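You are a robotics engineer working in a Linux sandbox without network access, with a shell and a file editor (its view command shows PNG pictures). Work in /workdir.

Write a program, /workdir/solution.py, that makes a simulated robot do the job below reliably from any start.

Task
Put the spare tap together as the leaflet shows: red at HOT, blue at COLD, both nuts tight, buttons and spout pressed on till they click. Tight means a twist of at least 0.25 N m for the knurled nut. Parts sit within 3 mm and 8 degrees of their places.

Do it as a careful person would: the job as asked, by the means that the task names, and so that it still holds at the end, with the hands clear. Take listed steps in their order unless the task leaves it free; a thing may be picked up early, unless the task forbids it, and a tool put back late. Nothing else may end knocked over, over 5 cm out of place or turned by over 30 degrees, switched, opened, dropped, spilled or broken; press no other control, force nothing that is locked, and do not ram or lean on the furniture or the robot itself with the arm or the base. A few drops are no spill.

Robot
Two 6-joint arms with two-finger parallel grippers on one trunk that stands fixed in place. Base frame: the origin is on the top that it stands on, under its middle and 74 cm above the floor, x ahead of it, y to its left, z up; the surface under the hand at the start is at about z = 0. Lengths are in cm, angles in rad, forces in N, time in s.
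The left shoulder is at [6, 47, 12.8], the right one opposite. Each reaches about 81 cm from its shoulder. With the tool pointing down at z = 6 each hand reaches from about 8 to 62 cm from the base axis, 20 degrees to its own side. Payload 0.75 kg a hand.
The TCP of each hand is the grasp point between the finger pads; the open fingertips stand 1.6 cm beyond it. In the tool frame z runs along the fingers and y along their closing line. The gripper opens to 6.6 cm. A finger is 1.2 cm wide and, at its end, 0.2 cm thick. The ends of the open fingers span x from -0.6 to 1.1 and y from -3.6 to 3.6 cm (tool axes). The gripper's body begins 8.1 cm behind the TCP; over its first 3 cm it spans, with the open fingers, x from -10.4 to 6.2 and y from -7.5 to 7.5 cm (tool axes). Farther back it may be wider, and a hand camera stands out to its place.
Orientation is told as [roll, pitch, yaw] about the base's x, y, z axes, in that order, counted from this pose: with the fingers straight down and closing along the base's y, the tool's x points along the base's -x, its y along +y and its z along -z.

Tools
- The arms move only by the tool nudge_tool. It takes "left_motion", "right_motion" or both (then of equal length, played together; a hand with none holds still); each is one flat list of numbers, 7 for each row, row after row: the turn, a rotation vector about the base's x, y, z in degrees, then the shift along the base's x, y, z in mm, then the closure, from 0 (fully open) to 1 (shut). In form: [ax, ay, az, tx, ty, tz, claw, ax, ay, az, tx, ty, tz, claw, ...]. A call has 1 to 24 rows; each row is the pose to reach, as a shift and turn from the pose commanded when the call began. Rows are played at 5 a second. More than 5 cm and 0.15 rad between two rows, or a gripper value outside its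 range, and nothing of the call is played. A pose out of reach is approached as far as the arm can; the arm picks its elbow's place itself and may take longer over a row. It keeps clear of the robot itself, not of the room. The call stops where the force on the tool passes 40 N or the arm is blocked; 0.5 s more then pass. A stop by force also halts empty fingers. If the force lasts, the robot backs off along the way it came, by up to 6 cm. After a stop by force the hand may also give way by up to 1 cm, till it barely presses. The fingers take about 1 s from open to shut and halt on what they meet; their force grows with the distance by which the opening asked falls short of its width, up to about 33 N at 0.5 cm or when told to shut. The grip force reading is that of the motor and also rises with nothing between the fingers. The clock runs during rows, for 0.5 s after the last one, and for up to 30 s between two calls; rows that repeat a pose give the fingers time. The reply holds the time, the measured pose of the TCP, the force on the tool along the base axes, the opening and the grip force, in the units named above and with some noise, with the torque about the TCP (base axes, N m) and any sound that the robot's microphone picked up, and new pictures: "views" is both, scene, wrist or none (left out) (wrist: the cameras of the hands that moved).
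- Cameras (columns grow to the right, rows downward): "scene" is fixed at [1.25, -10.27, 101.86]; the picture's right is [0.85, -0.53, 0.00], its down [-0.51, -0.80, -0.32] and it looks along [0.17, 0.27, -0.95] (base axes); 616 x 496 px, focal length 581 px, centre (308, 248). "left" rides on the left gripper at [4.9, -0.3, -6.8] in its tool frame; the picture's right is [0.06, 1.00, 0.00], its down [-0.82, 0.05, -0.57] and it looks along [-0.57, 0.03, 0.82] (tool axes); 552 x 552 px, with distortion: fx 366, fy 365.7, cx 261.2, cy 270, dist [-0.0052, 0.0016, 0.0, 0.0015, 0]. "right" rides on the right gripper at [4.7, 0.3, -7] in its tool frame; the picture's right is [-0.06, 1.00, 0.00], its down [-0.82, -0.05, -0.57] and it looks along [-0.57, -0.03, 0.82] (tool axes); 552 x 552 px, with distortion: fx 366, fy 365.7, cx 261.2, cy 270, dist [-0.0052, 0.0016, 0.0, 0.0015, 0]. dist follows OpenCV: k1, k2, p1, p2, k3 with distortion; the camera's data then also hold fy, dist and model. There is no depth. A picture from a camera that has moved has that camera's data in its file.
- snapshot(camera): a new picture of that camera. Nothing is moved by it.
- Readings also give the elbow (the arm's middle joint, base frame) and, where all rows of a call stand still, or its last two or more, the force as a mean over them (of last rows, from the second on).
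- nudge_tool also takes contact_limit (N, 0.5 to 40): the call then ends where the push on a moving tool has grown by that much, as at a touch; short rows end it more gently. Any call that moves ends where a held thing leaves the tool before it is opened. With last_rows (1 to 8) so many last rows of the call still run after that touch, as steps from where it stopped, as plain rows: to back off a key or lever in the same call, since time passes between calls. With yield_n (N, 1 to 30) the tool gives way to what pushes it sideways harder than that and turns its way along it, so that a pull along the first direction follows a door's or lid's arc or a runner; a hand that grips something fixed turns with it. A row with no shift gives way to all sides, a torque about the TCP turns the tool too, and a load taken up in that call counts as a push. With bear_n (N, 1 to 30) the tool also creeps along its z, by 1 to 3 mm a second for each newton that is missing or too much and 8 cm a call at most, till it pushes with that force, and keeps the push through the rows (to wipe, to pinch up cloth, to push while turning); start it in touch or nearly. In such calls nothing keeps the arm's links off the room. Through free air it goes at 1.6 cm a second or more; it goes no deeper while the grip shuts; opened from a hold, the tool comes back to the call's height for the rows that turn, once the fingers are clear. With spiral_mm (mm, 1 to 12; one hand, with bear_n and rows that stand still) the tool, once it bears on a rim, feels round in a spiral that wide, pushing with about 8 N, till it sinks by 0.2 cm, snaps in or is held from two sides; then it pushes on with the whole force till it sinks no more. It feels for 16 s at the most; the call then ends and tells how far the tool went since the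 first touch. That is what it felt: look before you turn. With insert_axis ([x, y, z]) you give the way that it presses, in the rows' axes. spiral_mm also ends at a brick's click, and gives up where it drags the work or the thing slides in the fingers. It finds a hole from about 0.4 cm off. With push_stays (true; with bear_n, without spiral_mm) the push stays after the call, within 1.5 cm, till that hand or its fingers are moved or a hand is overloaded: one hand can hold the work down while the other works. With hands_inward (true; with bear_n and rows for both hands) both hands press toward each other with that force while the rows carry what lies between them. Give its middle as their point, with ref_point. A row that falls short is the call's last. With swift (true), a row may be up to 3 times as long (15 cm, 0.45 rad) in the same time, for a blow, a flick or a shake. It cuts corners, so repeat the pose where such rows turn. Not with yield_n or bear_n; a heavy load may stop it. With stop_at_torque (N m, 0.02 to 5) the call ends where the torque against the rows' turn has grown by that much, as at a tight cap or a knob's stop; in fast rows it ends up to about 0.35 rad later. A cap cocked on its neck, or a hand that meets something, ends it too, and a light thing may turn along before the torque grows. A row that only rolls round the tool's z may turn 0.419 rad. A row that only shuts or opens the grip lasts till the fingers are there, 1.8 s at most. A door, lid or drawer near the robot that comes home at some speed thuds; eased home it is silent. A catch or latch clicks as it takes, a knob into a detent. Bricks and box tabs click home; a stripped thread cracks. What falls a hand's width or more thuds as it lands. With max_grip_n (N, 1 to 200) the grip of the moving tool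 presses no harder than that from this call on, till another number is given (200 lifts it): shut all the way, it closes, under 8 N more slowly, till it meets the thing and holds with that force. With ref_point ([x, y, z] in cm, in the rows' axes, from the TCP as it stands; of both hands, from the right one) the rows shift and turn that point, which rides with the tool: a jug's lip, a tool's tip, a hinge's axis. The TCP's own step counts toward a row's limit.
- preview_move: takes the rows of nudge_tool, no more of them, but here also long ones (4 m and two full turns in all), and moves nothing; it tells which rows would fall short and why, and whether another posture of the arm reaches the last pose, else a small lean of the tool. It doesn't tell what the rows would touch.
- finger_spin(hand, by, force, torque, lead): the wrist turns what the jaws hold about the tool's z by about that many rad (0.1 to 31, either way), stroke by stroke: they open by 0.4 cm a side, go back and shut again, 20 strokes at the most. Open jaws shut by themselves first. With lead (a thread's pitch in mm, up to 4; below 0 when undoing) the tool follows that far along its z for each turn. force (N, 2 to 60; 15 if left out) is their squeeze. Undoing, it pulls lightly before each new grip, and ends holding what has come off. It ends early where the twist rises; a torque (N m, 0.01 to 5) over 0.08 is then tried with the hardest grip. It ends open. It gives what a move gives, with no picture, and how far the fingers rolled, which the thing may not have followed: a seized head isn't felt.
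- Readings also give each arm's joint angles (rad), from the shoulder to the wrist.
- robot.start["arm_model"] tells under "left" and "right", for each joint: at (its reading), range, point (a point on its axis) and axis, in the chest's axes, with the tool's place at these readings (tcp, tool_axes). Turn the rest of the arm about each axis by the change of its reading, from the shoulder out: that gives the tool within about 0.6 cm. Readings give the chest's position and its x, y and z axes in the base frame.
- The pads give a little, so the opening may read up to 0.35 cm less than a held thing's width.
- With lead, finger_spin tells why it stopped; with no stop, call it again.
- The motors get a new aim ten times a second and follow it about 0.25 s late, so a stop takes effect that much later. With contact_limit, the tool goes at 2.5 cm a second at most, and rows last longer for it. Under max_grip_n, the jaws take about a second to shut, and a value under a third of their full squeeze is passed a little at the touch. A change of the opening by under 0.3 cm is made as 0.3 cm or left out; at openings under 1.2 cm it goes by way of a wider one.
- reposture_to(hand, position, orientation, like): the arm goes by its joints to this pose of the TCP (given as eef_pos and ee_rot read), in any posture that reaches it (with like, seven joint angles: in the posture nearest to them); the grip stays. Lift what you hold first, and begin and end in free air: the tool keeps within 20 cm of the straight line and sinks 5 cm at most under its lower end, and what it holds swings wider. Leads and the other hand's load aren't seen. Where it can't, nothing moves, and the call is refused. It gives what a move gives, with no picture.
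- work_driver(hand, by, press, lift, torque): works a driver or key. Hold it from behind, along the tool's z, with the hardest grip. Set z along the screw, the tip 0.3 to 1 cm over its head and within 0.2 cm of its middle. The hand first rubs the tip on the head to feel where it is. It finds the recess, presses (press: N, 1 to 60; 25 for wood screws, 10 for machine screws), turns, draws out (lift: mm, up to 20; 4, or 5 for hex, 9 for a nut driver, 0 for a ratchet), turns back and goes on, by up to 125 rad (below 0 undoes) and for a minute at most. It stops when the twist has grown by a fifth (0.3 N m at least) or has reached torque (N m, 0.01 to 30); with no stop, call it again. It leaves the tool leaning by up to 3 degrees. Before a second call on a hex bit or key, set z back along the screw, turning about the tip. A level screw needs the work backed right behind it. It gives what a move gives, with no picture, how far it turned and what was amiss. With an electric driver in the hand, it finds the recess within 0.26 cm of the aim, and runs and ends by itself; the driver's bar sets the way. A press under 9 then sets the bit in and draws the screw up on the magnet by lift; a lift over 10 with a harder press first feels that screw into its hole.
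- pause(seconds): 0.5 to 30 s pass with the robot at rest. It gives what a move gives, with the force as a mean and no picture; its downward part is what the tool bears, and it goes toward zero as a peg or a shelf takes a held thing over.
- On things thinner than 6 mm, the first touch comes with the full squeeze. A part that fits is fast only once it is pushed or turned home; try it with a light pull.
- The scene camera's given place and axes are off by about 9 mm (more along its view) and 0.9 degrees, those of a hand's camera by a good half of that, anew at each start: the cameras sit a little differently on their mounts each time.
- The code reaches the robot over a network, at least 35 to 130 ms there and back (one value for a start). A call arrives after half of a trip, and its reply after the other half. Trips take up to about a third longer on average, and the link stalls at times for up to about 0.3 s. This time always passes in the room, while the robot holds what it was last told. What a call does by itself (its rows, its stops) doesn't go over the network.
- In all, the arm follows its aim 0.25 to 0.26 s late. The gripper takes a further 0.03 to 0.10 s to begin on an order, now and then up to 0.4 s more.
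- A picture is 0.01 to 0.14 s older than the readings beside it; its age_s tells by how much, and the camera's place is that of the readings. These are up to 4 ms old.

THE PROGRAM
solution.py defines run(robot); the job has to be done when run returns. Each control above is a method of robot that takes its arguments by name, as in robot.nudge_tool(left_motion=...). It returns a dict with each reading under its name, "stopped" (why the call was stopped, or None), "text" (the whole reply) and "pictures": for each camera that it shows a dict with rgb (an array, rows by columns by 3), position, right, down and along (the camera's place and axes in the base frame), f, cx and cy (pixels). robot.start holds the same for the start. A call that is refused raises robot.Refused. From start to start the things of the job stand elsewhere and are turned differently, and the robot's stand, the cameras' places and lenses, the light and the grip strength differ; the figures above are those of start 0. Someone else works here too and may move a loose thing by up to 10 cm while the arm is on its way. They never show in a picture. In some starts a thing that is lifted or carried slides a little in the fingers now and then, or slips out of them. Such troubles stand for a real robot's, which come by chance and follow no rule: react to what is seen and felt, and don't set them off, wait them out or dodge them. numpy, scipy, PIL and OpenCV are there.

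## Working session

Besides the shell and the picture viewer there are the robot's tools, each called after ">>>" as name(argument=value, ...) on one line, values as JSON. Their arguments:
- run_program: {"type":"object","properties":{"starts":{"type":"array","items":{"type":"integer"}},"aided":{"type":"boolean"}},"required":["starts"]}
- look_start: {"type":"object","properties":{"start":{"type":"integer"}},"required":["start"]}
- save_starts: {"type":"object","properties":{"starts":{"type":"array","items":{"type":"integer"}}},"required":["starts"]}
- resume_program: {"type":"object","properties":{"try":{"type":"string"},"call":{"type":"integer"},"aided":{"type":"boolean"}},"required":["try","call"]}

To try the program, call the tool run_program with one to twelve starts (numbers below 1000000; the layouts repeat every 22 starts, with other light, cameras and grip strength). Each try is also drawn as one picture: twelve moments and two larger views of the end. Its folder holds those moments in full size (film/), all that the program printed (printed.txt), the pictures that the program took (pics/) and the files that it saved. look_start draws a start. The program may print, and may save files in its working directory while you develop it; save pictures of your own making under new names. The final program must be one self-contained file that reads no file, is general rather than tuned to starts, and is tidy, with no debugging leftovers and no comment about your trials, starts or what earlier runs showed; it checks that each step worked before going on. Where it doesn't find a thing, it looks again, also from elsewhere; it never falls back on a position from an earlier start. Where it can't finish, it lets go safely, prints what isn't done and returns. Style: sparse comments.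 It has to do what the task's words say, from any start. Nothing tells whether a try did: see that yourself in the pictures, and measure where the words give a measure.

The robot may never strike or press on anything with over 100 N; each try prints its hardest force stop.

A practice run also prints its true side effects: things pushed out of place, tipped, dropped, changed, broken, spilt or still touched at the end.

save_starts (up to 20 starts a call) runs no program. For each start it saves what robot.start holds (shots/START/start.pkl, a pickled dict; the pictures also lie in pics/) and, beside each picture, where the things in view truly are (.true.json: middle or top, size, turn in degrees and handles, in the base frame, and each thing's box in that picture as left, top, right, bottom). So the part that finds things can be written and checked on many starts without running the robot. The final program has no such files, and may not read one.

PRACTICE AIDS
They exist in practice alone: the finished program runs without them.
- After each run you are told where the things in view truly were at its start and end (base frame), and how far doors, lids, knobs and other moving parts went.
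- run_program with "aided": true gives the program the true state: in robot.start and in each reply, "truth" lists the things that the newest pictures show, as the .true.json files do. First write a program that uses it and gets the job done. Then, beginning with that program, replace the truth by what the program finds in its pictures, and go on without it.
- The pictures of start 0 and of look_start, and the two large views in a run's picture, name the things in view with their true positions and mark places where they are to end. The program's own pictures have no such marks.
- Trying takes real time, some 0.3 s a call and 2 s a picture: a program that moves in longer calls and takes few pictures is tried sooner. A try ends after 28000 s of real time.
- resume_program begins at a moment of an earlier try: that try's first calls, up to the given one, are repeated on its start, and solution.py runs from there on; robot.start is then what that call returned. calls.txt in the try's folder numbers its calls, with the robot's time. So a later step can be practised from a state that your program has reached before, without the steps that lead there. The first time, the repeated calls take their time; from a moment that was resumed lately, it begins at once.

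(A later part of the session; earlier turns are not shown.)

View /workdir/pics/m1.png

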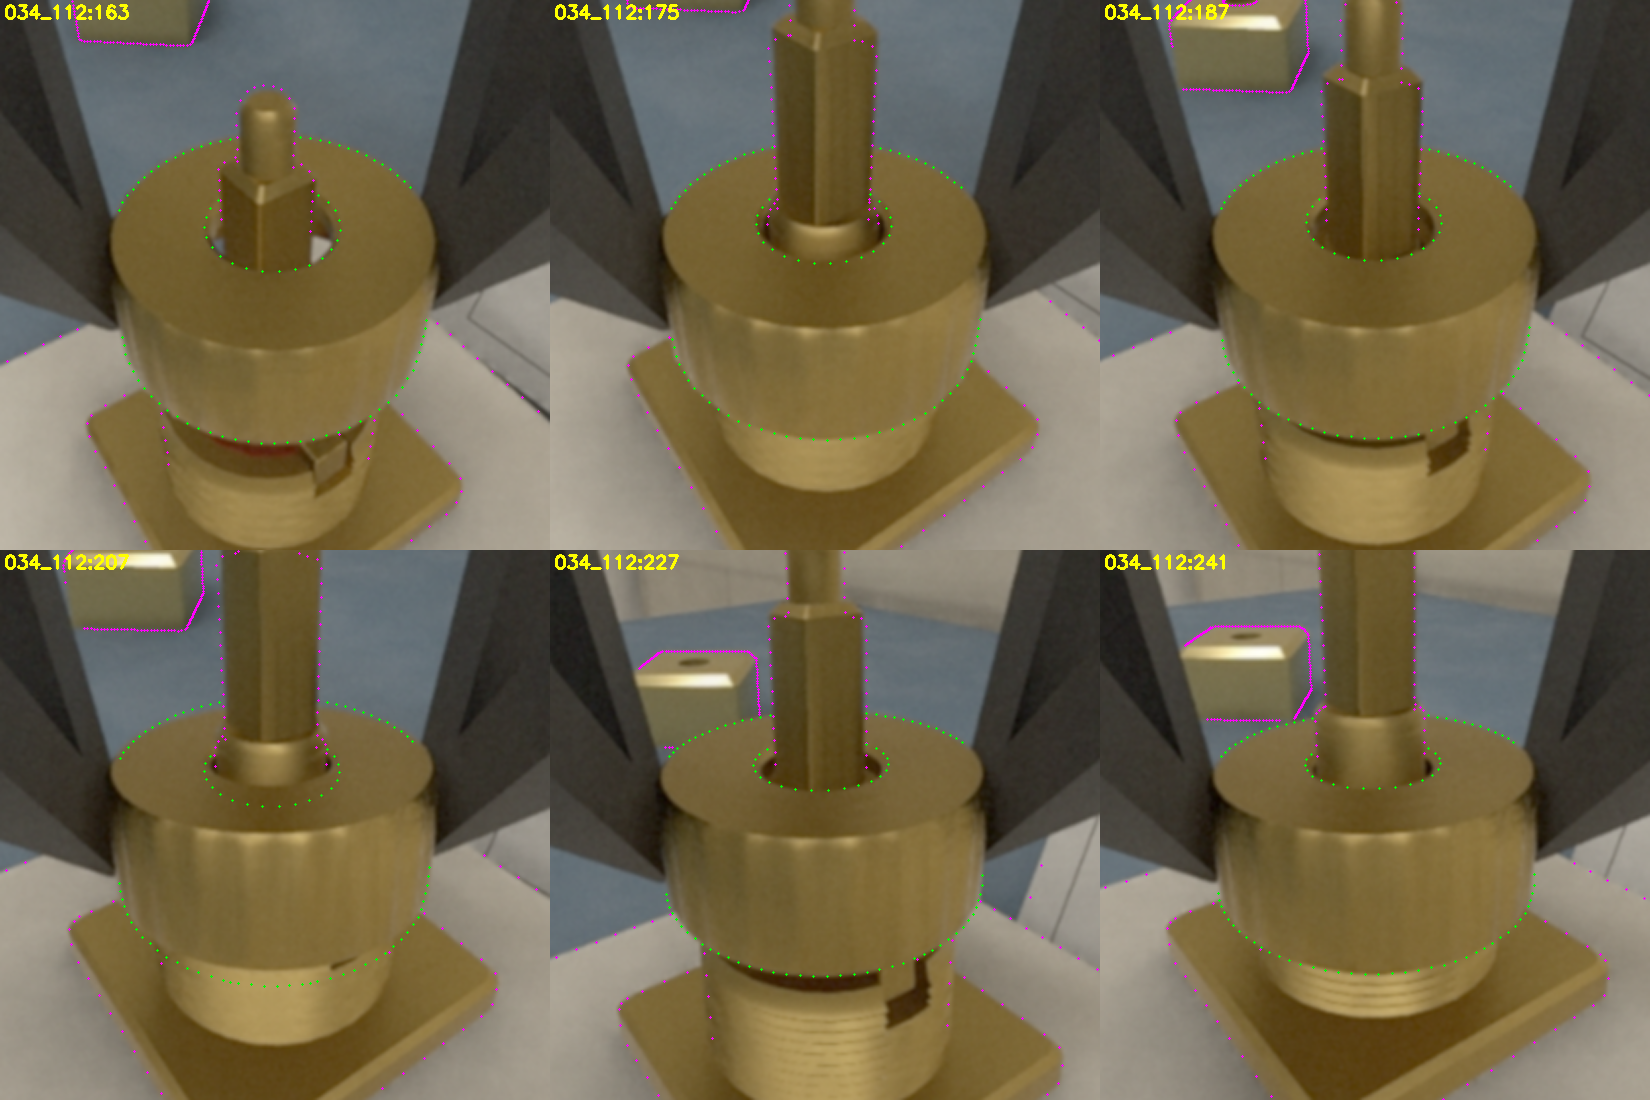

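```bash
cd /workdir; wc -l dev/src/*.py; cat dev/src/i_job.py
```

```text
   203 dev/src/a_geom.py
   151 dev/src/b_models.py
   287 dev/src/c_view.py
    58 dev/src/d_kin.py
   329 dev/src/e_arm.py
   399 dev/src/f_world.py
   225 dev/src/g_motion.py
   223 dev/src/h_plan.py
   471 dev/src/i_job.py
  2346 total


# ---------------------------------------------------------------- handling

class Handler(Mover):
    """Takes parts up and puts them down."""

    def __init__(self, robot):
        super().__init__(robot)
        self.shunned = []

    def loose(self, *kinds):
        return [t for t in self.world.things if t.kind in kinds and t.parent is None]

    @staticmethod
    def slip(held, scale=1.0):
        """How a part may sit differently between the fingers than it is thought to."""
        A, root = adjoint(inv(held) @ pose(PINCH)), np.sqrt(scale)
        return A @ spread([0.08 * scale, 0.03 * root, 0.08 * scale], [0.7 * root, 2.0 * scale, 0.7 * root]) @ A.T

    def mistrust(self, kind):
        """From now on, parts of this kind are not taken to stand upright till they have been examined."""
        if kind not in self.world.fallen:
            self.world.fallen.append(kind)
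            for thing in self.loose(kind):
                thing.fresh = True

    def locate(self, kind):
        """The loose parts of a kind, after searching for them and for anything that has been dropped."""
        world = self.world
        for _ in range(3):
            for fallen in world.fallen:
                self.find_fallen(fallen)
            if kind not in world.fallen and not self.search(lambda: self.loose(kind)):
                self.mistrust(kind)
            parts = [t for t in self.loose(kind) if not (t.fresh and kind in world.fallen)]
            if parts:
                return parts
        raise Trouble("the " + kind.name + " was not found")

    def still_there(self, thing, arm, O):
        """Look at a part that is about to be taken. Returns it, as it may have been found anew."""
        view = self.look(arm)
        for found in self.loose(thing.kind):
            unchecked = found is thing and found.kind is SPOUT and found.visible < 0.6 and found.bare < 0.2
            if (found.seen_in is view or unchecked) and norm(found.middle() - apply(O, thing.model.centre)) < 0.7:
                poses = thing.kind.variants(found.pose())
                moved = [np.abs(apply(V, thing.model.corners) - apply(O, thing.model.corners)).max() for V in poses]
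                if min(moved) < 0.9:
                    if np.argmin(moved):
                        found.attach(None, poses[np.argmin(moved)], found.play())
                    return found
        if thing in self.world.things and thing.seen_in is not view:
            self.shunned.append((arm, O @ arm.grip.T))
            self.world.lose(thing)
        raise Trouble("the " + thing.kind.name + " is not where it was")

    def pick(self, thing, arm, grip):
        O, arm.grip = thing.pose(), grip
        arm.claw = 1 - max(grip.opening, 4.5) / FULL_GAP
        above = [arm.eased(backed(O @ grip.T, d)) for d in (9, 7.5, 6, 4.5)]
        self.travel(arm, next((T for T in above if arm.slack(T) > 0), above[-1]))
        thing = self.still_there(thing, arm, O)
        arm.claw = 1 - grip.opening / FULL_GAP
        near = apply(inv(grip.T), thing.model.corners)
        top = near[norm(near[:, :2], axis=1) < 4, 2].min()
        arm.glide(arm.eased(backed(thing.pose() @ grip.T, np.clip(2.2 - top, 2.0, 4.5))))
        thing = self.still_there(thing, arm, O)
        T = thing.pose() @ grip.T
        if Planner(self, thing).strain(arm, T, grip) == np.inf:
            raise Trouble("there is no room to take the " + thing.kind.name)
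        arm.settle(arm.eased(backed(T, np.clip(2.0 - top, 1.8, 4.3))), side=0.1, height=0.4, degrees=1.2, tries=5)
        arm.glide(backed(T, 0.35), 1.0)
        miss = arm.settle(T, side=0.06, height=0.08, degrees=1.0, tries=6)
        note("pick", thing.kind.name, arm.hand, untwist(inv(T) @ arm.pose()) * [10, 10, 10, 57, 57, 57], arm.force)  #D
        if miss > 0.3:
            self.shunned.append((arm, T))
            raise Trouble("the fingers did not get round the " + thing.kind.name)
        seen = inv(arm.pose()) @ thing.pose()
        arm.set_gap(0, rows=7)
        note("gap", arm.gap, arm.reply[arm.hand + "_finger_force"])  #D
        if abs(arm.gap - grip.width + 0.1) > 0.4:
            self.shunned.append((arm, T))
            raise Trouble("the " + thing.kind.name + " was not gripped")
        held = inv(grip.T)
        held[[0, 2], 3] = seen[[0, 2], 3]
        thing.attach(arm, arm.pose() @ held, self.slip(held))
        arm.held, arm.held_well = thing, True
        self.lift(arm)
        if thing.kind is SPOUT:
            arm.held_well = self.look_holding(arm) and norm(apply(thing.local @ grip.T, PINCH) - PINCH) < 0.45

    def lift(self, arm):
        """Raise a part off the table, first drawing it out from under whatever hangs over it."""
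        T, obstacles = arm.pose(), self.world.obstacles()
        cloud = apply(T, self.cloud(arm))
        wanted = min(clearance(cloud, obstacles), 0.5) - 0.15
        steps = [far * rot(EZ * rad(yaw))[:, 0] for far in (0, 1, 2, 3, 4.5) for yaw in range(0, 360 if far else 1, 30)]
        for step in steps:
            way = [*np.linspace(0, step, 4), *np.linspace(step, step + 4.5 * EZ, 7)]
            if arm.slack(shifted(T, step)) > -0.02 and all(clearance(cloud + d, obstacles) > wanted for d in way):
                if step.any():
                    note("drawn out", step)  #D
                    arm.glide(shifted(T, 1.15 * step + 0.2 * EZ), 0.7)
                break
        if arm.toil(arm.q) > arm.STRENGTH:
            return arm.follow([arm.curled(0.15, 0)])
        arm.glide(arm.eased(shifted(arm.pose(), 2.5 * EZ)), 1.0)
        up = arm.eased(shifted(arm.pose(), 2 * EZ))
        arm.glide(up if arm.slack(up) > 0 else backed(arm.pose(), 2))

    def check_hold(self, arm):
        thing = arm.held
        if thing and arm.gap < 0.25:
            arm.held = None
            self.world.unseen = norm((self.world.cells - thing.middle())[:, :2], axis=1) < 20
            self.world.lose(thing)
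            self.mistrust(thing.kind)
            raise Trouble("the " + thing.kind.name + " slipped out")

    def refind_held(self, arm, view, before):
        """Try the places to which a part may have swung about the fingertips or slid down between them."""
        thing, others, down = arm.held, self.world.bodies(arm, [arm.held]), -arm.pose()[2, :3]

        def tried(local, scale, reaches):
            found = fit(view, thing.model, inv(arm.mount) @ local, self.slip(local, scale), others, reaches, detail=16)
            move = arm.mount @ found.T @ inv(before)
            slide = apply(move, PINCH) - PINCH
            unlikely = (angle(move, np.eye(4)) / 170) ** 2 + min(0.5 * norm(slide - max(slide @ down, 0) * down), 0.25)
            return found.quality * found.amount * (1 - unlikely), found

        plain, unmoved = max((tried(local, 0.7, (5, 3)) for local in (before, thing.local)), key=lambda f: f[0])
        slides = [drop * down + aside * EX for aside in (0, -0.6, 0.6) for drop in (0, 0.7, 1.4)] + [-0.6 * down]
        starts = [pose(PINCH + slide) @ turn(EY, swing) @ pose(-PINCH) @ before @ turn(EZ, yaw)
                  for swing in range(-90, 91, 15) for slide in (slides if abs(swing) < 35 else slides[:3])
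                  for yaw in ((0, 90) if thing.kind in CARTRIDGES else (0,))]
        merit, found = max((tried(local, 5, (24, 12, 6, 4)) for local in starts), key=lambda f: f[0])
        note("refind", "best %.0f q %.2f plain %.0f q %.2f" % (merit, found.quality, plain, unmoved.quality))  #D
        found, doubt = (found, 2.0) if merit > 1.12 * plain + 5 else (unmoved, 0.5)
        thing.seen_in = None
        if found.quality > (0.4 if found is unmoved else 0.55) and found.amount > 8:
            thing.attach(arm, arm.camera() @ found.T, self.slip(arm.mount @ found.T, doubt))
            self.world.absorb(thing, arm, found)
            thing.seen_in, thing.quality = view, found.quality

    def look_holding(self, arm):
        """Update where the held part sits between the fingers. False if it cannot be made out."""
        self.check_hold(arm)
        thing, before = arm.held, arm.held.local
        self.world.kalman.loosen(thing.slot, self.slip(before, 0.45))
        view = self.look(arm, False)
        self.check_hold(arm)
        if thing.seen_in is not view or thing.quality < 0.77:
            self.refind_held(arm, view, before)
        note("held", thing.seen_in is view, untwist(pose(-PINCH) @ thing.local @ arm.grip.T @ pose(PINCH)) * [10, 10, 10, 57, 57, 57], arm.gap, "q %.2f" % thing.quality)  #D
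        return thing.seen_in is view

    def tool_for(self, arm, O):
        return O @ inv(arm.held.local)

    def check_room(self, arm, O, rise=1.5):
        planner = Planner(self, arm.held)
        if planner.strain(arm, self.tool_for(arm, O), planner.as_held(arm), rise, 0.1) == np.inf:
            raise Trouble("the " + arm.held.kind.name + " has moved in the fingers")

    def release(self, arm, parent, O, cov):
        thing, arm.held = arm.held, None
        arm.relax()
        thing.attach(parent, O, cov)
        arm.set_gap(arm.grip.opening)

    def withdraw(self, arm, by=4.5):
        arm.glide(arm.eased(backed(arm.pose(), 1.5)), 1.0)
        for T in (arm.eased(backed(arm.pose(), d)) for d in (by, by - 1.5, by - 3)):
            if arm.slack(T) > 0:
                return arm.glide(T)

    def set_down(self, arm, O):
        thing = arm.held
        above = [arm.eased(shifted(self.tool_for(arm, O), h * EZ)) for h in (4, 3, 2, 1.5)]
        self.travel(arm, next((T for T in above if arm.slack(T) > 0), above[-1]))
        seen = self.look_holding(arm)
        self.check_room(arm, O)
        if seen:
            arm.glide(shifted(self.tool_for(arm, O), 0.6 * EZ))
            arm.settle(shifted(self.tool_for(arm, O), 0.4 * EZ), side=0.3, degrees=1.0, tries=3)
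        O = shifted(O, (thing.pose() - O)[:3, 3] * [1, 1, 0])
        arm.lower(self.tool_for(arm, O), 3, 0.3, 0.25)
        self.check_hold(arm)
        self.release(arm, None, O, spread([0.2, 0.2, 0.02], [0.3, 0.3, 3], O) + thing.play() * (thing.kind is SPOUT))
        if thing.askew or thing.kind is not SPOUT and tilt(O) > 5:
            thing.fresh = thing.askew = True
            self.mistrust(thing.kind)
        self.withdraw(arm)
        self.look(arm)

    def recover(self):
        """Get the hands into free air after something went wrong."""
        for arm in self.arms:
            with suppress(Trouble):
                self.check_hold(arm)
            if arm not in self.parked:
                with suppress(Trouble):
                    if arm.held is None and arm.claw > 0.9 and arm.gap > 0.3:
                        arm.set_gap(arm.gap + 1.0)
                    T, cloud, obstacles = arm.pose(), self.cloud(arm), self.world.obstacles()
                    ways = [shifted(T, d * EZ) if arm.held else backed(T, d) for d in np.arange(0, 12, 1.5)]
                    ways = ways[:1] + [W for W in map(arm.eased, ways[1:]) if arm.slack(W) > min(arm.slack(T), 0) - 0.02]
                    best = np.argmax([round(3 * min(self.room(arm, arm.solve(W), cloud, obstacles), 2.3)) for W in ways])
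                    if best and arm.toil(arm.q) < arm.STRENGTH:
                        arm.glide(ways[best], 1.0)

    def persist(self, attempts, action, *arguments):
        """Try something till it works. Raises the last trouble if it never does."""
        for left in reversed(range(attempts)):
            try:
                return action(*arguments)
            except (Trouble, ValueError, IndexError, cv2.error) as trouble:  # an odd picture can upset the numerics
                note("TROUBLE", trouble, "" if isinstance(trouble, Trouble) else "EXC " + __import__("traceback").format_exc())  #D
                self.recover()
                if not left:
                    raise Trouble(trouble)

    def stand_clear(self, arm):
        if arm.held:
            self.set_down(arm, Planner(self, arm.held).carry(arm, None)[0])
        self.park(arm)


# --------------------------------------------------------------------- job

NUT_HOME, TIGHT = 5.0, 0.25
NUDGES = (0, 0, 0.1, -0.1, 0.18, -0.18)  # along the line of sight, where the camera judges worst


class Job(Handler):
    def __init__(self, robot):
        super().__init__(robot)
        self.placed, self.clicks_before = {}, 0

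    def clicks(self):
        return sum(arm.clicks for arm in self.arms)

    def clicked(self):
        """Whether the part that was last put on has been heard to snap home."""
        return self.clicks() > self.clicks_before

    def home_of(self, kind, side):
        across = 90 if kind in CARTRIDGES else 0
        return self.deck.pose() @ standing(0, side * SEAT_SPACING, across, LEVEL[kind])

    def looming(self, goal):
        """Loose parts that stand higher than the deck close to a place on it."""
        def distance_to(thing):
            points = apply(thing.pose(), thing.model.skin) - goal[:3, 3] * [1, 1, 0]
            return norm(points[points[:, 2] > DECK_TOP + 2.5, :2], axis=1).min(initial=np.inf)
        return [t for t in self.loose(*LEVEL) if distance_to(t) < 7]

    def next_move(self, thing, goal):
        """The part to move next, this one or one that is in its way, and the plan for it."""
        beside = [t for t in self.loose(*LEVEL) if norm(t.middle() - thing.middle()) < t.model.radius + thing.model.radius + 3]
        beside.sort(key=lambda t: norm(t.middle() - thing.middle()))
        options = [(t, False) for t in self.looming(goal) if t is not thing] + [(thing, False), (thing, True)]
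        for part, cramped in options + [(t, False) for t in beside[1:]]:
            aside = part is not thing
            plan = Planner(self, part, self.shunned).plan(self.home_of(part.kind, 0) if aside else goal, aside, cramped)
            if plan:
                return part, plan
        thing.fresh |= thing.askew
        self.look_at(thing.middle(), yaw=self.random.uniform(-180, 180))
        raise Trouble("no grip was found for the " + thing.kind.name)

    def bring(self, kind, side):
        """Get a part into a hand that can put it in its place. Returns the arm and the part's pose at home."""
        for _ in range(9):
            goal = self.home_of(kind, side)
            arm = next((a for a in self.arms if a.held), None)
            if arm:
                end, last = Planner(self, arm.held).carry(arm, goal if arm.held.kind is kind and arm.held_well else None)
            else:
                thing = min(self.locate(kind), key=lambda t: norm(t.middle() - goal[:3, 3]))
                thing, (arm, grip, end, last) = self.next_move(thing, goal)
                self.pick(thing, arm, grip)
                if not arm.held_well:
                    continue
            if last:
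                return arm, inv(self.deck.pose()) @ end
            self.set_down(arm, end)
        raise Trouble("the " + kind.name + " could not be brought into reach")

    def insert(self, arm, home, side):
        thing = arm.held
        kind, rise = thing.kind, ENTRY[thing.kind] - LEVEL[thing.kind]

        def tool(height, nudge=0.0):
            T = self.tool_for(arm, self.deck.pose() @ home @ pose(height * EZ))
            return shifted(T, nudge * unit((T @ arm.mount)[:3, 2] * [1, 1, 0]))

        def miss():
            return inv(self.deck.pose() @ home) @ thing.pose()

        def watch():
            arm.held_well = self.look_holding(arm)
            if not arm.held_well:
                raise Trouble("the " + kind.name + " cannot be made out between the fingers")
            self.check_room(arm, self.deck.pose() @ home, rise)

        aside = unit(tool(0)[:3, 0] * [1, 1, 0])
        options = [shifted(tool(rise + h), aside * d) for h, d in ((3, 4), (2, 3), (3, 0), (2, 0))]
        cloud, obstacles = self.cloud(arm), self.world.obstacles()
        self.travel(arm, next((T for T in options if arm.slack(T) > 0 and self.room(arm, arm.solve(T), cloud, obstacles) > 1.5),
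                              tool(rise + 1.2)))
        watch()
        arm.glide(tool(rise + 1.2))
        above, self.clicks_before = rise, self.clicks()
        for nudge in NUDGES:
            arm.glide(tool(above + 0.5, nudge), 1.0)
            watch()
            arm.settle(tool(above + 0.3, nudge), thing.local[:3, 3], side=0.035, height=0.15, degrees=0.6, tries=9)
            note("entry", kind.name, untwist(miss()) * [10, 10, 10, 57, 57, 57])  #D
            arm.lower(tool(0, nudge), 7 if kind is NUT else 10, 2.0)
            note("lowered", kind.name, untwist(miss()) * [10, 10, 10, 57, 57, 57], arm.force)  #D
            seen = self.look_holding(arm)
            beside, height = norm(miss()[:2, 3]), miss()[2, 3]
            if kind in SEATED and self.clicked():
                height = 0.0
                break
            if seen and -0.45 < height < SEATED.get(kind, 0.27) and beside < 0.4 and tilt(miss()) < 7:
                break
            above = np.clip(height + 0.2, 0.5, rise) if seen and beside < 0.4 and tilt(miss()) < 7 else rise
            arm.glide(shifted(arm.pose(), max(above + 0.3 - height, 0.3) * EZ), 1.0)
        else:
            arm.held_well = False
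            raise Trouble("the " + kind.name + " does not go on")
        self.placed[kind, side] = thing
        self.release(arm, self.deck, self.deck.pose() @ home @ pose(height * EZ * (kind in SEATED)), spread(0.05, 1.0))
        self.withdraw(arm, 7)
        self.look(arm)
        note("placed", kind.name, thing.seen_in is self.last_view, untwist(inv(home) @ thing.local) * [10, 10, 10, 57, 57, 57])  #D

    def stance(self, thing, point, tip, leans, gap, cost):
        """The best arm and tool pose that bring a tip of the tool to a point from above."""
        planner, grip, options = Planner(self, thing), Grip((0, 0, 0), gap, 0, 0, 0, 0), []
        for arm, lean in itertools.product(self.arms, leans):
            axis = unit(np.cross(point - arm.chain.shoulder, EZ))
            for yaw in range(0, 360, 10):
                T = pose(point) @ turn(axis, lean) @ turn(EZ, yaw) @ pose(R=DOWN) @ pose(-np.array(tip))
                options.append((cost(arm, T) + 0.6 * lean + (arm in self.parked), arm, T))
        least, best = np.inf, None
        for price, arm, T in sorted(options, key=lambda o: o[0]):
            if price < least and price + planner.strain(arm, T, grip) < least:
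                least, best = price + planner.strain(arm, T, grip), (arm, T)
        if best is None:
            raise Trouble("the " + thing.kind.name + " is out of reach")
        return best

    def wring(self, arm):
        """Turn on in small steps till the twist is well over what makes a nut tight. Returns the twist borne."""
        twists = [0.0]
        while len(twists) < (20 if max(twists) > 0.14 else 6) and arm.aim[5] < arm.chain.high[5] - 0.04:
            arm.play([arm.aim + 0.025 * SPIN] * 2)
            twists.append(arm.twist)
            if min(twists[-2:]) > 1.6 * TIGHT:
                break
        note("twists", twists, arm.gap)  #D
        return max(map(min, zip(twists, twists[1:])), default=0.0)

    def stroke(self, arm):
        """Turn the gripped nut as far as the wrist goes. Returns the most twist that it bore, if it met a stop."""
        arm.relax(sinking=True)
        while arm.q[5] < arm.chain.high[5] - 0.3:
            stopped = arm.spin(min(arm.chain.high[5] - 0.15 - arm.q[5], 2.8), 0.17)
            note("turned", "%.2f" % arm.q[5], arm.twist, (inv(self.deck.pose()) @ arm.pose())[:3, 3], arm.force, arm.gap)  #D
            borne = self.wring(arm) if stopped else 0.0
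            if borne > 0.17:
                return borne
        return 0.0

    def tighten(self, nut, side):
        point, tip = apply(self.deck.pose(), (0, side * SEAT_SPACING, 5.95)), np.array([0.05, 0, PINCH[2]])
        arm, T = self.stance(nut, point, tip, (0, 1.5, 3, 4.5, 6, 8), 5.4,
                             lambda a, T: 3 * abs(a.solve(T)[5] + 2.75) + 30 * max(0.5 - a.bend(a.solve(T)), 0))
        T = inv(self.deck.pose()) @ T
        arm.claw = 1 - 5.4 / FULL_GAP
        self.travel(arm, backed(self.deck.pose() @ T, 5.5))
        self.look(arm, False)
        arm.glide(backed(self.deck.pose() @ T, 0.4))
        firm = 0
        for count in range(9):
            goal = shifted(self.deck.pose() @ T, -0.1 * min(count, 3) * EZ)
            arm.settle(goal, tip, side=0.06, height=0.1, degrees=1.5, tries=9)
            arm.set_gap(0, rows=7)
            note("nut grip", arm.gap, (inv(self.deck.pose()) @ arm.pose())[:3, 3])  #D
            if abs(arm.gap - 3.9) > 0.3:
                raise Trouble("the nut was not gripped")
            twist = self.stroke(arm)
            if twist:
                arm.play([arm.aim - 0.02 * SPIN])
            arm.set_gap(5.4)
            firm += (twist > 1.15 * TIGHT) + (twist > 1.4 * TIGHT)
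            if firm > 1:
                break
            arm.follow([arm.solve(shifted(goal, 0.5 * EZ))])
        else:
            raise Trouble("the nut does not get tight")
        nut.attach(self.deck, self.deck.pose() @ standing(0, side * SEAT_SPACING, 0, NUT_HOME), spread(0.03, 0.3))
        self.withdraw(arm, 7)

    def press(self, thing):
        """Push a part home with the closed fingertips."""
        top, tip = thing.model.pieces[thing.kind is SPOUT][5][:, 2].max(), np.array([0.35, 0, 1.6])
        arm, T = self.stance(thing, apply(thing.pose(), top * EZ), tip, (0, 6, 12, 20, 30, 40), 0, lambda a, T: 0)
        T = inv(self.deck.pose()) @ T
        arm.claw = 0.4
        self.travel(arm, shifted(self.deck.pose() @ T, 2.5 * EZ))
        self.look(arm, False)
        arm.set_gap(0, rows=6)
        arm.glide(shifted(self.deck.pose() @ T, 0.7 * EZ))
        arm.settle(shifted(self.deck.pose() @ T, 0.5 * EZ), tip, side=0.1, height=0.2, degrees=2, tries=3)
        arm.lower(self.deck.pose() @ T, 30, 5.0, 0.3)
        note("pressed", thing.kind.name, "left %.2f" % (arm.pose() - self.deck.pose() @ T)[2, 3], arm.force, self.clicked())  #D
        arm.relax()
        arm.glide(shifted(arm.pose(), 2.5 * EZ), 1.0)
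        if not self.clicked():
            raise Trouble("the " + thing.kind.name + " did not click")

    def fit_part(self, kind, side):
        if (kind, side) not in self.placed:
            self.insert(*self.bring(kind, side), side)
        thing = self.placed[kind, side]
        if kind is NUT:
            self.tighten(thing, side)
        elif kind in SEATED and not self.clicked():
            self.press(thing)
        thing.fixed = True

    def survey(self):
        self.find_deck()
        self.search(lambda: all(len(self.world.find(kind)) >= kind.count for kind in ON_TABLE))
        for thing in self.world.things:
            thing.fresh = False


HOT, COLD, MIDDLE = 1, -1, 0
STEPS = [(RED_CARTRIDGE, HOT), (BLUE_CARTRIDGE, COLD), (NUT, HOT), (NUT, COLD), (COVER, HOT), (COVER, COLD),
         (HANDLE, HOT), (HANDLE, COLD), (RED_BUTTON, HOT), (BLUE_BUTTON, COLD), (FLANGE, MIDDLE), (SPOUT, MIDDLE)]


def run(robot):
    robot = Recorder(robot)  #D
    job, todo = Job(robot), list(STEPS)
    resumed, first = restore(robot)  #D
    if resumed: job, todo = resumed, todo[first:]; job.survey = lambda: job.__dict__.pop("survey"); job.__dict__.setdefault("hot_on_left", 1)  #D
    try:
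        job.persist(3, job.survey)
        while todo:
            checkpoint(job, 12 - len(todo))  #D
            if 12 - len(todo) >= int(open("/workdir/dev/N").read()): break  #D
            kind, end = todo[0]
            job.persist(8, job.fit_part, kind, end if job.hot_on_left >= 0 else -end)
            todo.pop(0)
    except Trouble as trouble:
        note("GAVE UP", trouble)  #D
        where = {HOT: " at HOT", COLD: " at COLD", MIDDLE: ""}
        print(f"Stopped because {trouble}. Not done:", ", ".join(kind.name + where[end] for kind, end in todo))
    for arm in sorted(job.arms, key=lambda a: a in job.parked):
        try:
            job.persist(3, job.stand_clear, arm)
        except Trouble as trouble:
            print(f"The {arm.hand} hand is not clear: {trouble}.")
    note("cpu", _time.process_time())  #D
```

```bash
cd /workdir; cat dev/src/e_arm.py
```

```text
class Filter:
    """Extended Kalman filter over the errors of the arms and the poses of the things."""

    def __init__(self):
        self.P, self.nodes = np.zeros((0, 0)), []

    def add(self, node, cov):
        node.slot = np.arange(len(cov)) + len(self.P)
        self.P = block_diag(self.P, cov)
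        self.nodes.append(node)

    def remove(self, node):
        self.P = np.delete(np.delete(self.P, node.slot, 0), node.slot, 1)
        self.nodes.remove(node)
        for other in self.nodes:
            other.slot = other.slot - len(node.slot) * (other.slot[0] > node.slot[0])

    def loosen(self, slot, cov, keep=1.0):
        self.P[slot, :] *= keep
        self.P[:, slot] *= keep
        self.P[np.ix_(slot, slot)] += cov

    def rows(self, node, J):
        out = np.zeros((6, len(self.P)))
        out[:, node.slot] = J
        return out

    def correct(self, J, info, gradient):
        PJ = self.P @ J.T
        K = PJ @ np.linalg.inv(np.eye(6) + info @ J @ PJ)
        step = K @ gradient
        self.P -= K @ info @ PJ.T
        self.P = (self.P + self.P.T) / 2
        for node in self.nodes:
            node.amend(step[node.slot])


# --------------------------------------------------------------------- arm

class Trouble(Exception):
    """A step did not go as planned and may be tried again."""


class Arm:
    """One arm: where its tool truly is, and how to get it somewhere despite the friction in its joints.

    The errors are six joint offsets, the sag of two joints, a shift of the base, a twist of the tool,
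    and a small twist that holds only near the present posture.
    """

    DRIFT = spread(0.04, 0.13)
    JITTER = np.array([1.0, 2.0, 1.5, 1.0, 1.3, 1.3]) * 1e-3
    LAG = np.array([[3, 47, 15, 2, 4, 3], [-4, 4, -1, -2, -5, -3]]) * 1e-3  # behind the aim, moving down and up in angle
    GIVE = np.array([0, 0.065, 0.06, 0.25, 0.25, 0.25]) * 1e-3  # rad for each N cm
    STRENGTH = 0.975  # the effort up to which the shoulder still rises

    def __init__(self, robot, hand, kalman):
        self.robot, self.hand, self.kalman = robot, hand, kalman
        self.chain = Chain(robot.start, hand)
        self.error = np.zeros(23)
        kalman.add(self, block_diag(np.diag(np.r_[[0.04] * 6, 0.01, 0.01, [0.35] * 3] ** 2), spread(0.05, 0.3), self.DRIFT))
        self.lag, self.bias, self.way = self.LAG.copy(), np.zeros(6), np.zeros(6, int)
        self.q = self.mount = self.balance = self.held = None
        self.read(robot.start)
        self.aim, self.synced = self.q, False
        self.claw, self.clicks, self.mount_quality = 0.0, 0, -1.0
        self.home = self.chain.joints(pose((23, 50 * self.chain.side, 26), DOWN))

    def read(self, reply):
        hand = self.hand
        self.reply = reply
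        self.told = pose(reply[hand + "_eef_pos"], Rotation.from_euler("xyz", reply[hand + "_ee_rot"]).as_matrix() @ DOWN)
        q = self.chain.joints(self.told)
        if self.q is not None:
            keep = np.exp(-norm((q - self.q) * [4, 4, 3, 2, 2, 1]))
            self.kalman.loosen(self.slot[17:], (1 - keep ** 2) * self.DRIFT, keep)
            self.error[17:] *= keep
        self.q, self.gap = q, reply[hand + "_finger_gap"]
        self.force = np.array(reply.get(hand + "_mean force", reply[hand + "_force"]), float)
        self.twist = reply[hand + "_moment"][2]
        return reply

    def loads(self, q):
        upper, fore = np.sin(q[1] + self.chain.crank), np.sin(q[1] + q[2])
        return 0.6 * (upper + fore), fore

    def offsets(self, q):
        return self.error[:6] + np.r_[0, self.error[6:8] * self.loads(q), 0, 0, 0]

    def pose(self, q=None):
        q = self.q if q is None else q
        return shifted(self.chain.tool(q + self.offsets(q)), self.error[8:11]) @ twist(self.error[11:17] + self.error[17:])

    def solve(self, T):
        q = self.chain.joints(shifted(T @ inv(twist(self.error[11:17] + self.error[17:])), -self.error[8:11]))
        return q - self.offsets(q - self.error[:6])

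    def own_room(self, T):
        """How far the hand keeps from this arm's own turret."""
        points = apply(T, OPEN_HAND) - self.chain.shoulder
        return (norm(points[:, :2], axis=1) + np.maximum(points[:, 2] - 4.2, 0)).min() - 10.5

    def bend(self, q):
        return min(q[2], q[2] + self.offsets(q)[2]) - self.chain.crank

    def slack(self, T):
        """How far the nearest joint stays from its limit, in rad; below 0 where the pose is out of reach."""
        q, chain = self.solve(T), self.chain
        return min((q - chain.low).min() - 0.04, (chain.high - q).min() - 0.04, self.bend(q) - 0.2, q[4] - 0.35,
                   0.06 * (self.own_room(T) - 1.7))

    def eased(self, T):
        """The pose T, leaning outward about the fingertips as far as it takes to bring it within reach."""
        tip = apply(T, PINCH)
        axis = unit(np.cross(tip - self.chain.shoulder, EZ))
        leaned = (pose(tip) @ turn(axis, lean) @ pose(-tip) @ T for lean in (0, 1.5, 3, 5, 8))
        return next((W for W in leaned if self.slack(W) > 0.03), T)

    def camera(self):
        return self.pose() @ self.mount

    def jacobian(self):
        own, J = adjoint(pose(R=self.pose()[:3, :3].T)), self.chain.jacobian(self.q)
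        return self.kalman.rows(self, np.c_[own @ J, own @ J[:, 1:3] * self.loads(self.q), own[:, :3], np.eye(6), np.eye(6)])

    def amend(self, step):
        self.error += step

    def load_scale(self, q):
        return np.array([1, 0.1 + 0.95 * max(self.loads(q)[0], 0.1), 1, 1, 1, 1])

    def burden(self, q, way):
        """How far each joint gives under the spout, the one part that is heavy enough to count."""
        if self.held is None or self.held.kind is not SPOUT:
            return 0.0
        T, points, axes = self.chain.frames(q)
        levers = np.cross(apply(T @ self.held.local, SPOUT_BALANCE) - points, axes)[:, 2]
        return SPOUT_WEIGHT * levers * self.GIVE * (1 - way * [0, 0.4, 0.4, 0, 0, 0])

    def effort(self, q, held):
        """The load on the shoulder with the spout held so, as a share of what it can lift."""
        T, points, _ = self.chain.frames(q)
        masses = np.array([points[2], points[3], T[:3, 3], apply(T @ held, SPOUT_BALANCE)])
        return norm((masses - points[0])[:, :2], axis=1) @ (0.86, 0.78, 0.3, 0.46) / 112

    def toil(self, q):
        return self.effort(q, self.held.local) if self.held and self.held.kind is SPOUT else 0.0

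    def curled(self, rise, curl):
        """Joint angles that raise the tool and draw it in while the shoulder stays."""
        rise = np.clip(self.bend(self.q) - 0.2, 0, rise)
        return np.minimum(self.q - rise * ELBOW + (rise + curl) * WRIST, self.chain.high - 0.04)

    def aim_for(self, q, way):
        """The aim that brings each joint to q when it comes that way, or leaves it at rest where the way is 0."""
        share = (way + 1) / 2
        return q - self.bias - self.burden(q, way) - (self.lag[0] * (1 - share) + self.lag[1] * share) * self.load_scale(q)

    def learn(self, moved):
        """Take in how far these joints truly lag. After a stop it is the aim itself that is in doubt."""
        surplus = moved * (self.aim_for(self.q, self.way) - self.aim)
        if self.synced:
            self.bias = np.clip(self.bias + 0.45 * surplus, -0.03, 0.03)
            self.lag[(self.way > 0).astype(int), range(6)] += 0.15 * surplus
            self.lag = np.clip(self.lag, self.LAG - 0.006, self.LAG + 0.006)
        else:
            self.aim = self.aim + 0.7 * surplus

    def call(self, control, **arguments):
        try:
            reply = self.read(getattr(self.robot, control)(**arguments))
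        except self.robot.Refused:
            raise Trouble("a move was refused")
        heard = " ".join(line for line in reply["text"].splitlines() if "heard" in line)
        self.clicks += ("snap" in heard or "click" in heard) - ("pop" in heard)
        if reply["stopped"] or "out of reach" in reply["text"]:
            self.aim, self.synced = self.q, False
            raise Trouble("the arm was stopped")

    def play(self, aims, views="none", **options):
        """Run rows through these joint aims."""
        for first in range(0, len(aims), 24):
            part, origin, rows = aims[first:first + 24], self.chain.tool(self.aim), []
            for aim in part:
                T = self.chain.tool(aim)
                rows += [*np.degrees(rotvec(T @ inv(origin))), *(10 * (T - origin)[:3, 3]), self.claw]
            self.call("nudge_tool", **{self.hand + "_motion": [float(v) for v in rows]}, views=views, **options)
            self.aim = part[-1]

    def steps(self, a, b, pace):
        poses = [self.chain.tool(a + (b - a) * s) for s in np.linspace(0, 1, 5)]
        rows = 4 * max(max(distance(A, B) / pace, angle(A, B) / 7.5) for A, B in zip(poses, poses[1:]))
        return list(np.linspace(a, b, int(np.ceil(max(rows, 0.1))) + 1)[1:])

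    def follow(self, path, pace=3.5, **options):
        """Go through these joint angles, aiming past each by what the friction holds back."""
        aims, q, run = [self.aim], self.q, np.zeros(6)
        pace = min(pace, np.interp(max(map(self.toil, [q, *path])), (0.88, 0.97), (pace, 1.0)))
        self.bias = self.bias * (0.5 if norm(path[-1] - q) > 0.5 else 1)
        for goal in path:
            moving = np.abs(goal - q) > 0.002
            way = np.where(moving, np.sign(goal - q), self.way).astype(int)
            turning, self.way = way != self.way, way
            taken_up = aims[-1] + 0.85 * turning * (self.aim_for(q, way) - aims[-1])
            for aim in [taken_up] * int(turning.any()) + [np.where(moving, self.aim_for(goal, way), aims[-1])]:
                aims += self.steps(aims[-1], np.clip(aim, self.chain.low + 0.01, self.chain.high - 0.01), pace)
            run = run * ~turning + moving * np.abs(goal - q)
            q = np.where(moving, goal, q)
        self.play(aims[1:] + aims[-1:], **options)
        self.learn(run > 0.015)

    def relax(self, sinking=False):
        """Aim where the joints stand, so that the tool pushes nowhere and, if asked, follows a downward pull freely."""
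        self.way, self.bias = np.array([0, sinking, 0, 0, 0, 0], int), np.zeros(6)
        self.play(self.steps(self.aim, self.aim_for(self.q, self.way), 2.0))

    def spin(self, by, torque):
        """Turn the last joint alone, as the stop on torque takes its axis from the first row. True if it meets that torque."""
        aim, self.way[5] = self.aim + by * SPIN, 1
        try:
            self.play(self.steps(self.aim, aim, 2.0) + [aim], stop_at_torque=torque)
        except Trouble:
            if "torque" not in str(self.reply["stopped"]):
                raise
            return True
        return self.twist > torque

    def glide(self, T, pace=2.0, **options):
        """Move the tool along a straight line."""
        start = self.pose()
        count = int(max(distance(start, T) / 2, angle(start, T) / 7)) + 1
        self.follow([self.solve(blend(start, T, (k + 1) / count)) for k in range(count)], pace, **options)

    def sync(self):
        """Rows count from the commanded pose; this makes it known again. Only for free air."""
        self.way = np.array([0, -1, -1, 0, 0, 0])
        aim = self.aim_for(self.q, self.way)
        T = self.chain.tool(aim)
        self.call("reposture_to", hand=self.hand, position=[float(v) for v in T[:3, 3]],
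                  orientation=[float(v) for v in Rotation.from_matrix(T[:3, :3] @ DOWN).as_euler("xyz")],
                  like=self.reply[self.hand + "_joint angles"])
        self.aim, self.synced = aim, True

    def adjust(self, T, point, tolerance):
        """One correction toward T, made with those joints whose sticking does least harm. False if none helps."""
        now = self.pose()
        at = apply(now, point)
        miss = np.r_[apply(T, point) - at, rotvec(T @ inv(now))] / tolerance
        J = self.chain.jacobian(self.q)
        J[:3] += np.cross(J[3:].T, at - now[:3, 3]).T
        J /= tolerance[:, None]
        best, best_step = miss @ miss - 0.5, None
        for used in map(np.array, itertools.product((False, True), repeat=6)):
            A, step = J[:, used], np.zeros(6)
            step[used] = np.linalg.solve(A.T @ A + 100 * np.eye(used.sum()), A.T @ miss)
            turning = np.sign(step) != self.way
            jitter = used * (self.JITTER + turning * 0.1 * (self.lag[0] - self.lag[1]))
            cost = ((miss - J @ step) ** 2).sum() + 0.5 * ((J * jitter) ** 2).sum()
            if cost < best:
                best, best_step = cost, step
        if best_step is None:
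            return False
        before = self.q  #D
        used = best_step != 0
        self.way = way = np.where(used, np.sign(best_step), self.way).astype(int)
        least = np.maximum(0.3 * np.abs(best_step), 0.0007)
        aim = self.aim + used * way * np.maximum((self.aim_for(self.q + best_step, way) - self.aim) * way, least)
        self.play(self.steps(self.aim, aim, 1.0) + [aim])
        note(self.hand, "adjust", miss * tolerance * [10, 10, 10, 57, 57, 57], "want", best_step * 1e3, "got", (self.q - before) * 1e3, "lag", (self.q - self.aim) * 1e3, self.force, level=2)  #D
        self.learn(used)
        return True

    def settle(self, T, point=PINCH, side=0.05, height=0.15, degrees=0.7, tries=6):
        """Bring a point of the tool to where it is at T. Returns how far off it stays."""
        tolerance, least = np.r_[side, side, height, [rad(degrees)] * 3], np.inf
        for count in range(tries + 5):
            miss = norm(apply(T, point) - apply(self.pose(), point))
            jumped, least = miss > least + 0.1, min(least, miss)
            if count >= tries + 4 * jumped or not self.adjust(T, point, tolerance):
                break
        return miss

    def lower(self, T, push, beyond=0.0, step=0.4):
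        """Go down to T and a little beyond, till the push has grown by so much or it clicks."""
        start = self.pose()
        depth, change = start[2, 3] - T[2, 3], self.solve(shifted(T, -beyond * EZ)) - self.q
        moving = np.abs(change) > 0.004
        moving[1] = True
        change[1] = max(change[1], 1e-3)
        resting = self.aim_for(self.q, np.zeros(6))
        free = self.force[2] if self.way[1] > 0 else 5.0
        self.way = (np.sign(change) * moving).astype(int)
        gone, clicks = 0.0, self.clicks
        while gone < depth + beyond - 0.01:
            pushing = self.force[2] - free > 3
            gone = min(gone + (0.25 if pushing else step), depth + beyond)
            goal = shifted(blend(start, T, np.clip(gone / max(depth, 0.01), 0, 1)), -EZ * max(gone - depth, 0))
            aim = np.where(moving, self.aim_for(self.solve(goal), self.way), resting)
            self.play(self.steps(self.aim, aim, 0.6) + [aim])
            note(self.hand, "lower %.2f of %.2f" % (gone, depth), (self.pose() - T)[:3, 3], "F", self.force, "gap", self.gap, level=2)  #D
            if self.force[2] - free > push or self.clicks > clicks:
                break

    def set_gap(self, gap, rows=4, **options):
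        self.claw = float(np.clip(1 - gap / FULL_GAP, 0, 1))
        self.play([self.aim] * rows, **options)

    def find_mount(self, view):
        """Work out where the camera truly sits from the outline of the open fingers."""
        told, model = inv(view.told) @ self.told, finger_model(self.gap, -2.5)
        for offset in sorted(itertools.product(np.linspace(-1.2, 1.2, 9), np.linspace(-0.9, 0.9, 7), (-0.7, 0, 0.7)), key=norm):
            found = fit(view, model, told, spread([0.42, 0.3, 0.52], 0.3), reaches=(20, 12, 5, 3), start=told @ pose(offset))
            if found.quality > self.mount_quality + 0.01:
                self.mount, self.mount_quality = inv(found.T), found.quality
            if self.mount_quality > 0.95:
                break
        note(self.hand, "mount", untwist(told @ self.mount), self.mount_quality)  #D

    def picture(self):
        self.play([self.aim], views="wrist")
        picture = self.reply["pictures"].get(self.hand) or self.robot.snapshot(camera=self.hand)["pictures"][self.hand]
        self.balance = table_colour(picture["rgb"], self.balance)
        view = View(picture, self.balance)
        if self.mount_quality < 0.93 and self.claw == 0:
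            self.find_mount(view)
        view.blocked = view.mask(finger_model(self.gap), inv(self.mount), 3).astype(np.float32)
        return view
```

```bash
cd /workdir; ls runs | tail -40 | tr '\n' ' '; cat dev/sm.py; sed -n 1,60p dev/src/h_plan.py
```

```text
028_start90 028_start92 028_start93 028_start98 028_start99 029_start105 029_start106 029_start107 030_start10 030_start8 031_start0 031_start4 031_start5 031_start9 032_start13 032_start15 032_start17 032_start18 032_start24 032_start44 033_start13 033_start17 033_start18 033_start25 033_start26 033_start27 033_start28 033_start29 034_start108 034_start109 034_start110 034_start111 034_start112 034_start113 034_start114 034_start115 034_start116 034_start117 034_start118 034_start119 import re,glob,sys
for d in sorted(glob.glob('/workdir/runs/%s*'%sys.argv[1])):
    out=[];n=0;tw=[];step=-1
    for l in open(d+'/log.txt'):
        if l.startswith('~'): continue
        c=l.split()[0] if l.split() else ''
        if 'CHECKPOINT' in l: step=l.split()[-1]
        if ' pick ' in l: n=0
        if ' lowered ' in l: n+=1
        if ' placed ' in l and n>1: out.append('#%s:%s x%d'%(step,c,n))
        if 'TROUBLE' in l: out.append('#%s:%s[%s]'%(step,c,l.split('TROUBLE')[1].strip().replace('the ','')[:60]))
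        if 'heard: thud' in l or 'heard: pop' in l or 'crack' in l: out.append('%s %s'%(c,re.search(r'heard: \w+',l)[0]))
        if 'stopped in row' in l and 'torque' not in l: out.append('%s{%s}'%(c,re.search(r'\): ([^;]*)',l)[1][:40]))
        if ' twists ' in l:
            v=[float(x) for x in re.findall(r'-?\d+\.\d+',l.split(']')[0])]; tw.append('%.2f'%max(v))
        if ' pressed ' in l: out.append('pr%s'%step+('' if l.strip().endswith('True') else '!'))
    print(d.split('start')[1],'tw',','.join(tw),'|',' '.join(out),'|',open(d+'/printed.txt').read().strip()[:100])


# ---------------------------------------------------------------- planning

# Height of each part's foot when it is home, and when it first meets what is already on the deck.
LEVEL = {RED_CARTRIDGE: 4.5, BLUE_CARTRIDGE: 4.5, NUT: 5.4, COVER: 4.0, HANDLE: 7.73,
         RED_BUTTON: 10.0, BLUE_BUTTON: 10.0, FLANGE: 4.0, SPOUT: 5.3}
ENTRY = {RED_CARTRIDGE: 6.25, BLUE_CARTRIDGE: 6.25, NUT: 10.75, COVER: 10.75, HANDLE: 10.75,
         RED_BUTTON: 10.75, BLUE_BUTTON: 10.75, FLANGE: 7.7, SPOUT: 7.7}
SEATED = {RED_BUTTON: 0.5, BLUE_BUTTON: 0.5, SPOUT: 1.2}  # how high a push fit may stand before it is pressed


class Grip:
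    """A pose of the tool in a part's frame. The fingers close along the part's y, turned by the yaw."""

    def __init__(self, point, width, yaw, lean, cost, spare=1.5):
        self.T = pose(point) @ turn(EZ, yaw) @ pose(R=DOWN) @ turn(EY, lean) @ pose(-PINCH)
        self.width, self.opening, self.cost = width, min(width + spare, FULL_GAP), cost
        self.lean = lean  #D

    def narrowed(self):
        grip = copy.copy(self)
        grip.opening, grip.cost = self.width + 0.6, self.cost + 3
        return grip


LEANS = (0, -8, 8, -16, 16, -26, 26)
WEAK = 10  # the cost of a grip that only serves to move a part over the table


def spout_grips():
    """From above across its sides; from a side under the neck; and, too weak to fit it with, from a side by the cap."""
    grips = [Grip((-0.8, 0, 7.0), 4.04, yaw, lean, 0.04 * abs(lean)) for yaw in (0, 180) for lean in (*LEANS, -38, 38, -50, 50)]
    heights = {-90: 4.6, -77: 4.5, -64: 4.3, -55: 4.0, -45: 3.7, 38: 3.8, 45: 4.1, 60: 4.5, 75: 4.6, 90: 4.6}
    for side, lean in itertools.product((1, -1), heights):
        near = side * np.sign(lean) * min(2.2 * np.cos(rad(lean)), 1.1)
        grips.append(Grip((0, near, heights[lean]), 4.04, 90 * side, lean, 1.5 * (4.6 - heights[lean])))
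        if abs(lean) <= 60:
            grips.append(Grip((0, near, 9.4), 4.38, 90 * side, lean, WEAK, 0.8))
    return [grip for grip in grips if SPOUT.model.clearance(apply(grip.T, PALM)).min() > 1.0]


def grips_of(kind):
    if kind is SPOUT:
        return spout_grips()
    height, width = {NUT: (0.8, 3.9), COVER: (1.9, 5.2), HANDLE: (1.3, 4.4), FLANGE: (0.72, 5.4),
                     RED_BUTTON: (0.78, 2.0), BLUE_BUTTON: (0.78, 2.0)}.get(kind, (4.0, 0.76))
    return [Grip((0, 0, height), width, yaw, lean, (lean / 14) ** 2 + (lean != 0))
            for yaw in range(0, 360, 90 if kind.symmetry else 30) for lean in LEANS]


def level_yaw(kind, O):
    """The yaw of a grip that closes level on a part that lies at O."""
    return 0 if kind.symmetry == 90 else np.degrees(np.arctan2(O[2, 1], O[2, 0]))


def righting_grips(kind, O):
    """Grips from all round a part that lies at O, to turn it over by a quarter at a time."""
    usual, top = GRIPS[kind][0], kind.model.corners[:, 2].max()
    height, width = (2.55, 1.3) if kind in CARTRIDGES else (apply(usual.T, PINCH)[2], usual.width)
```

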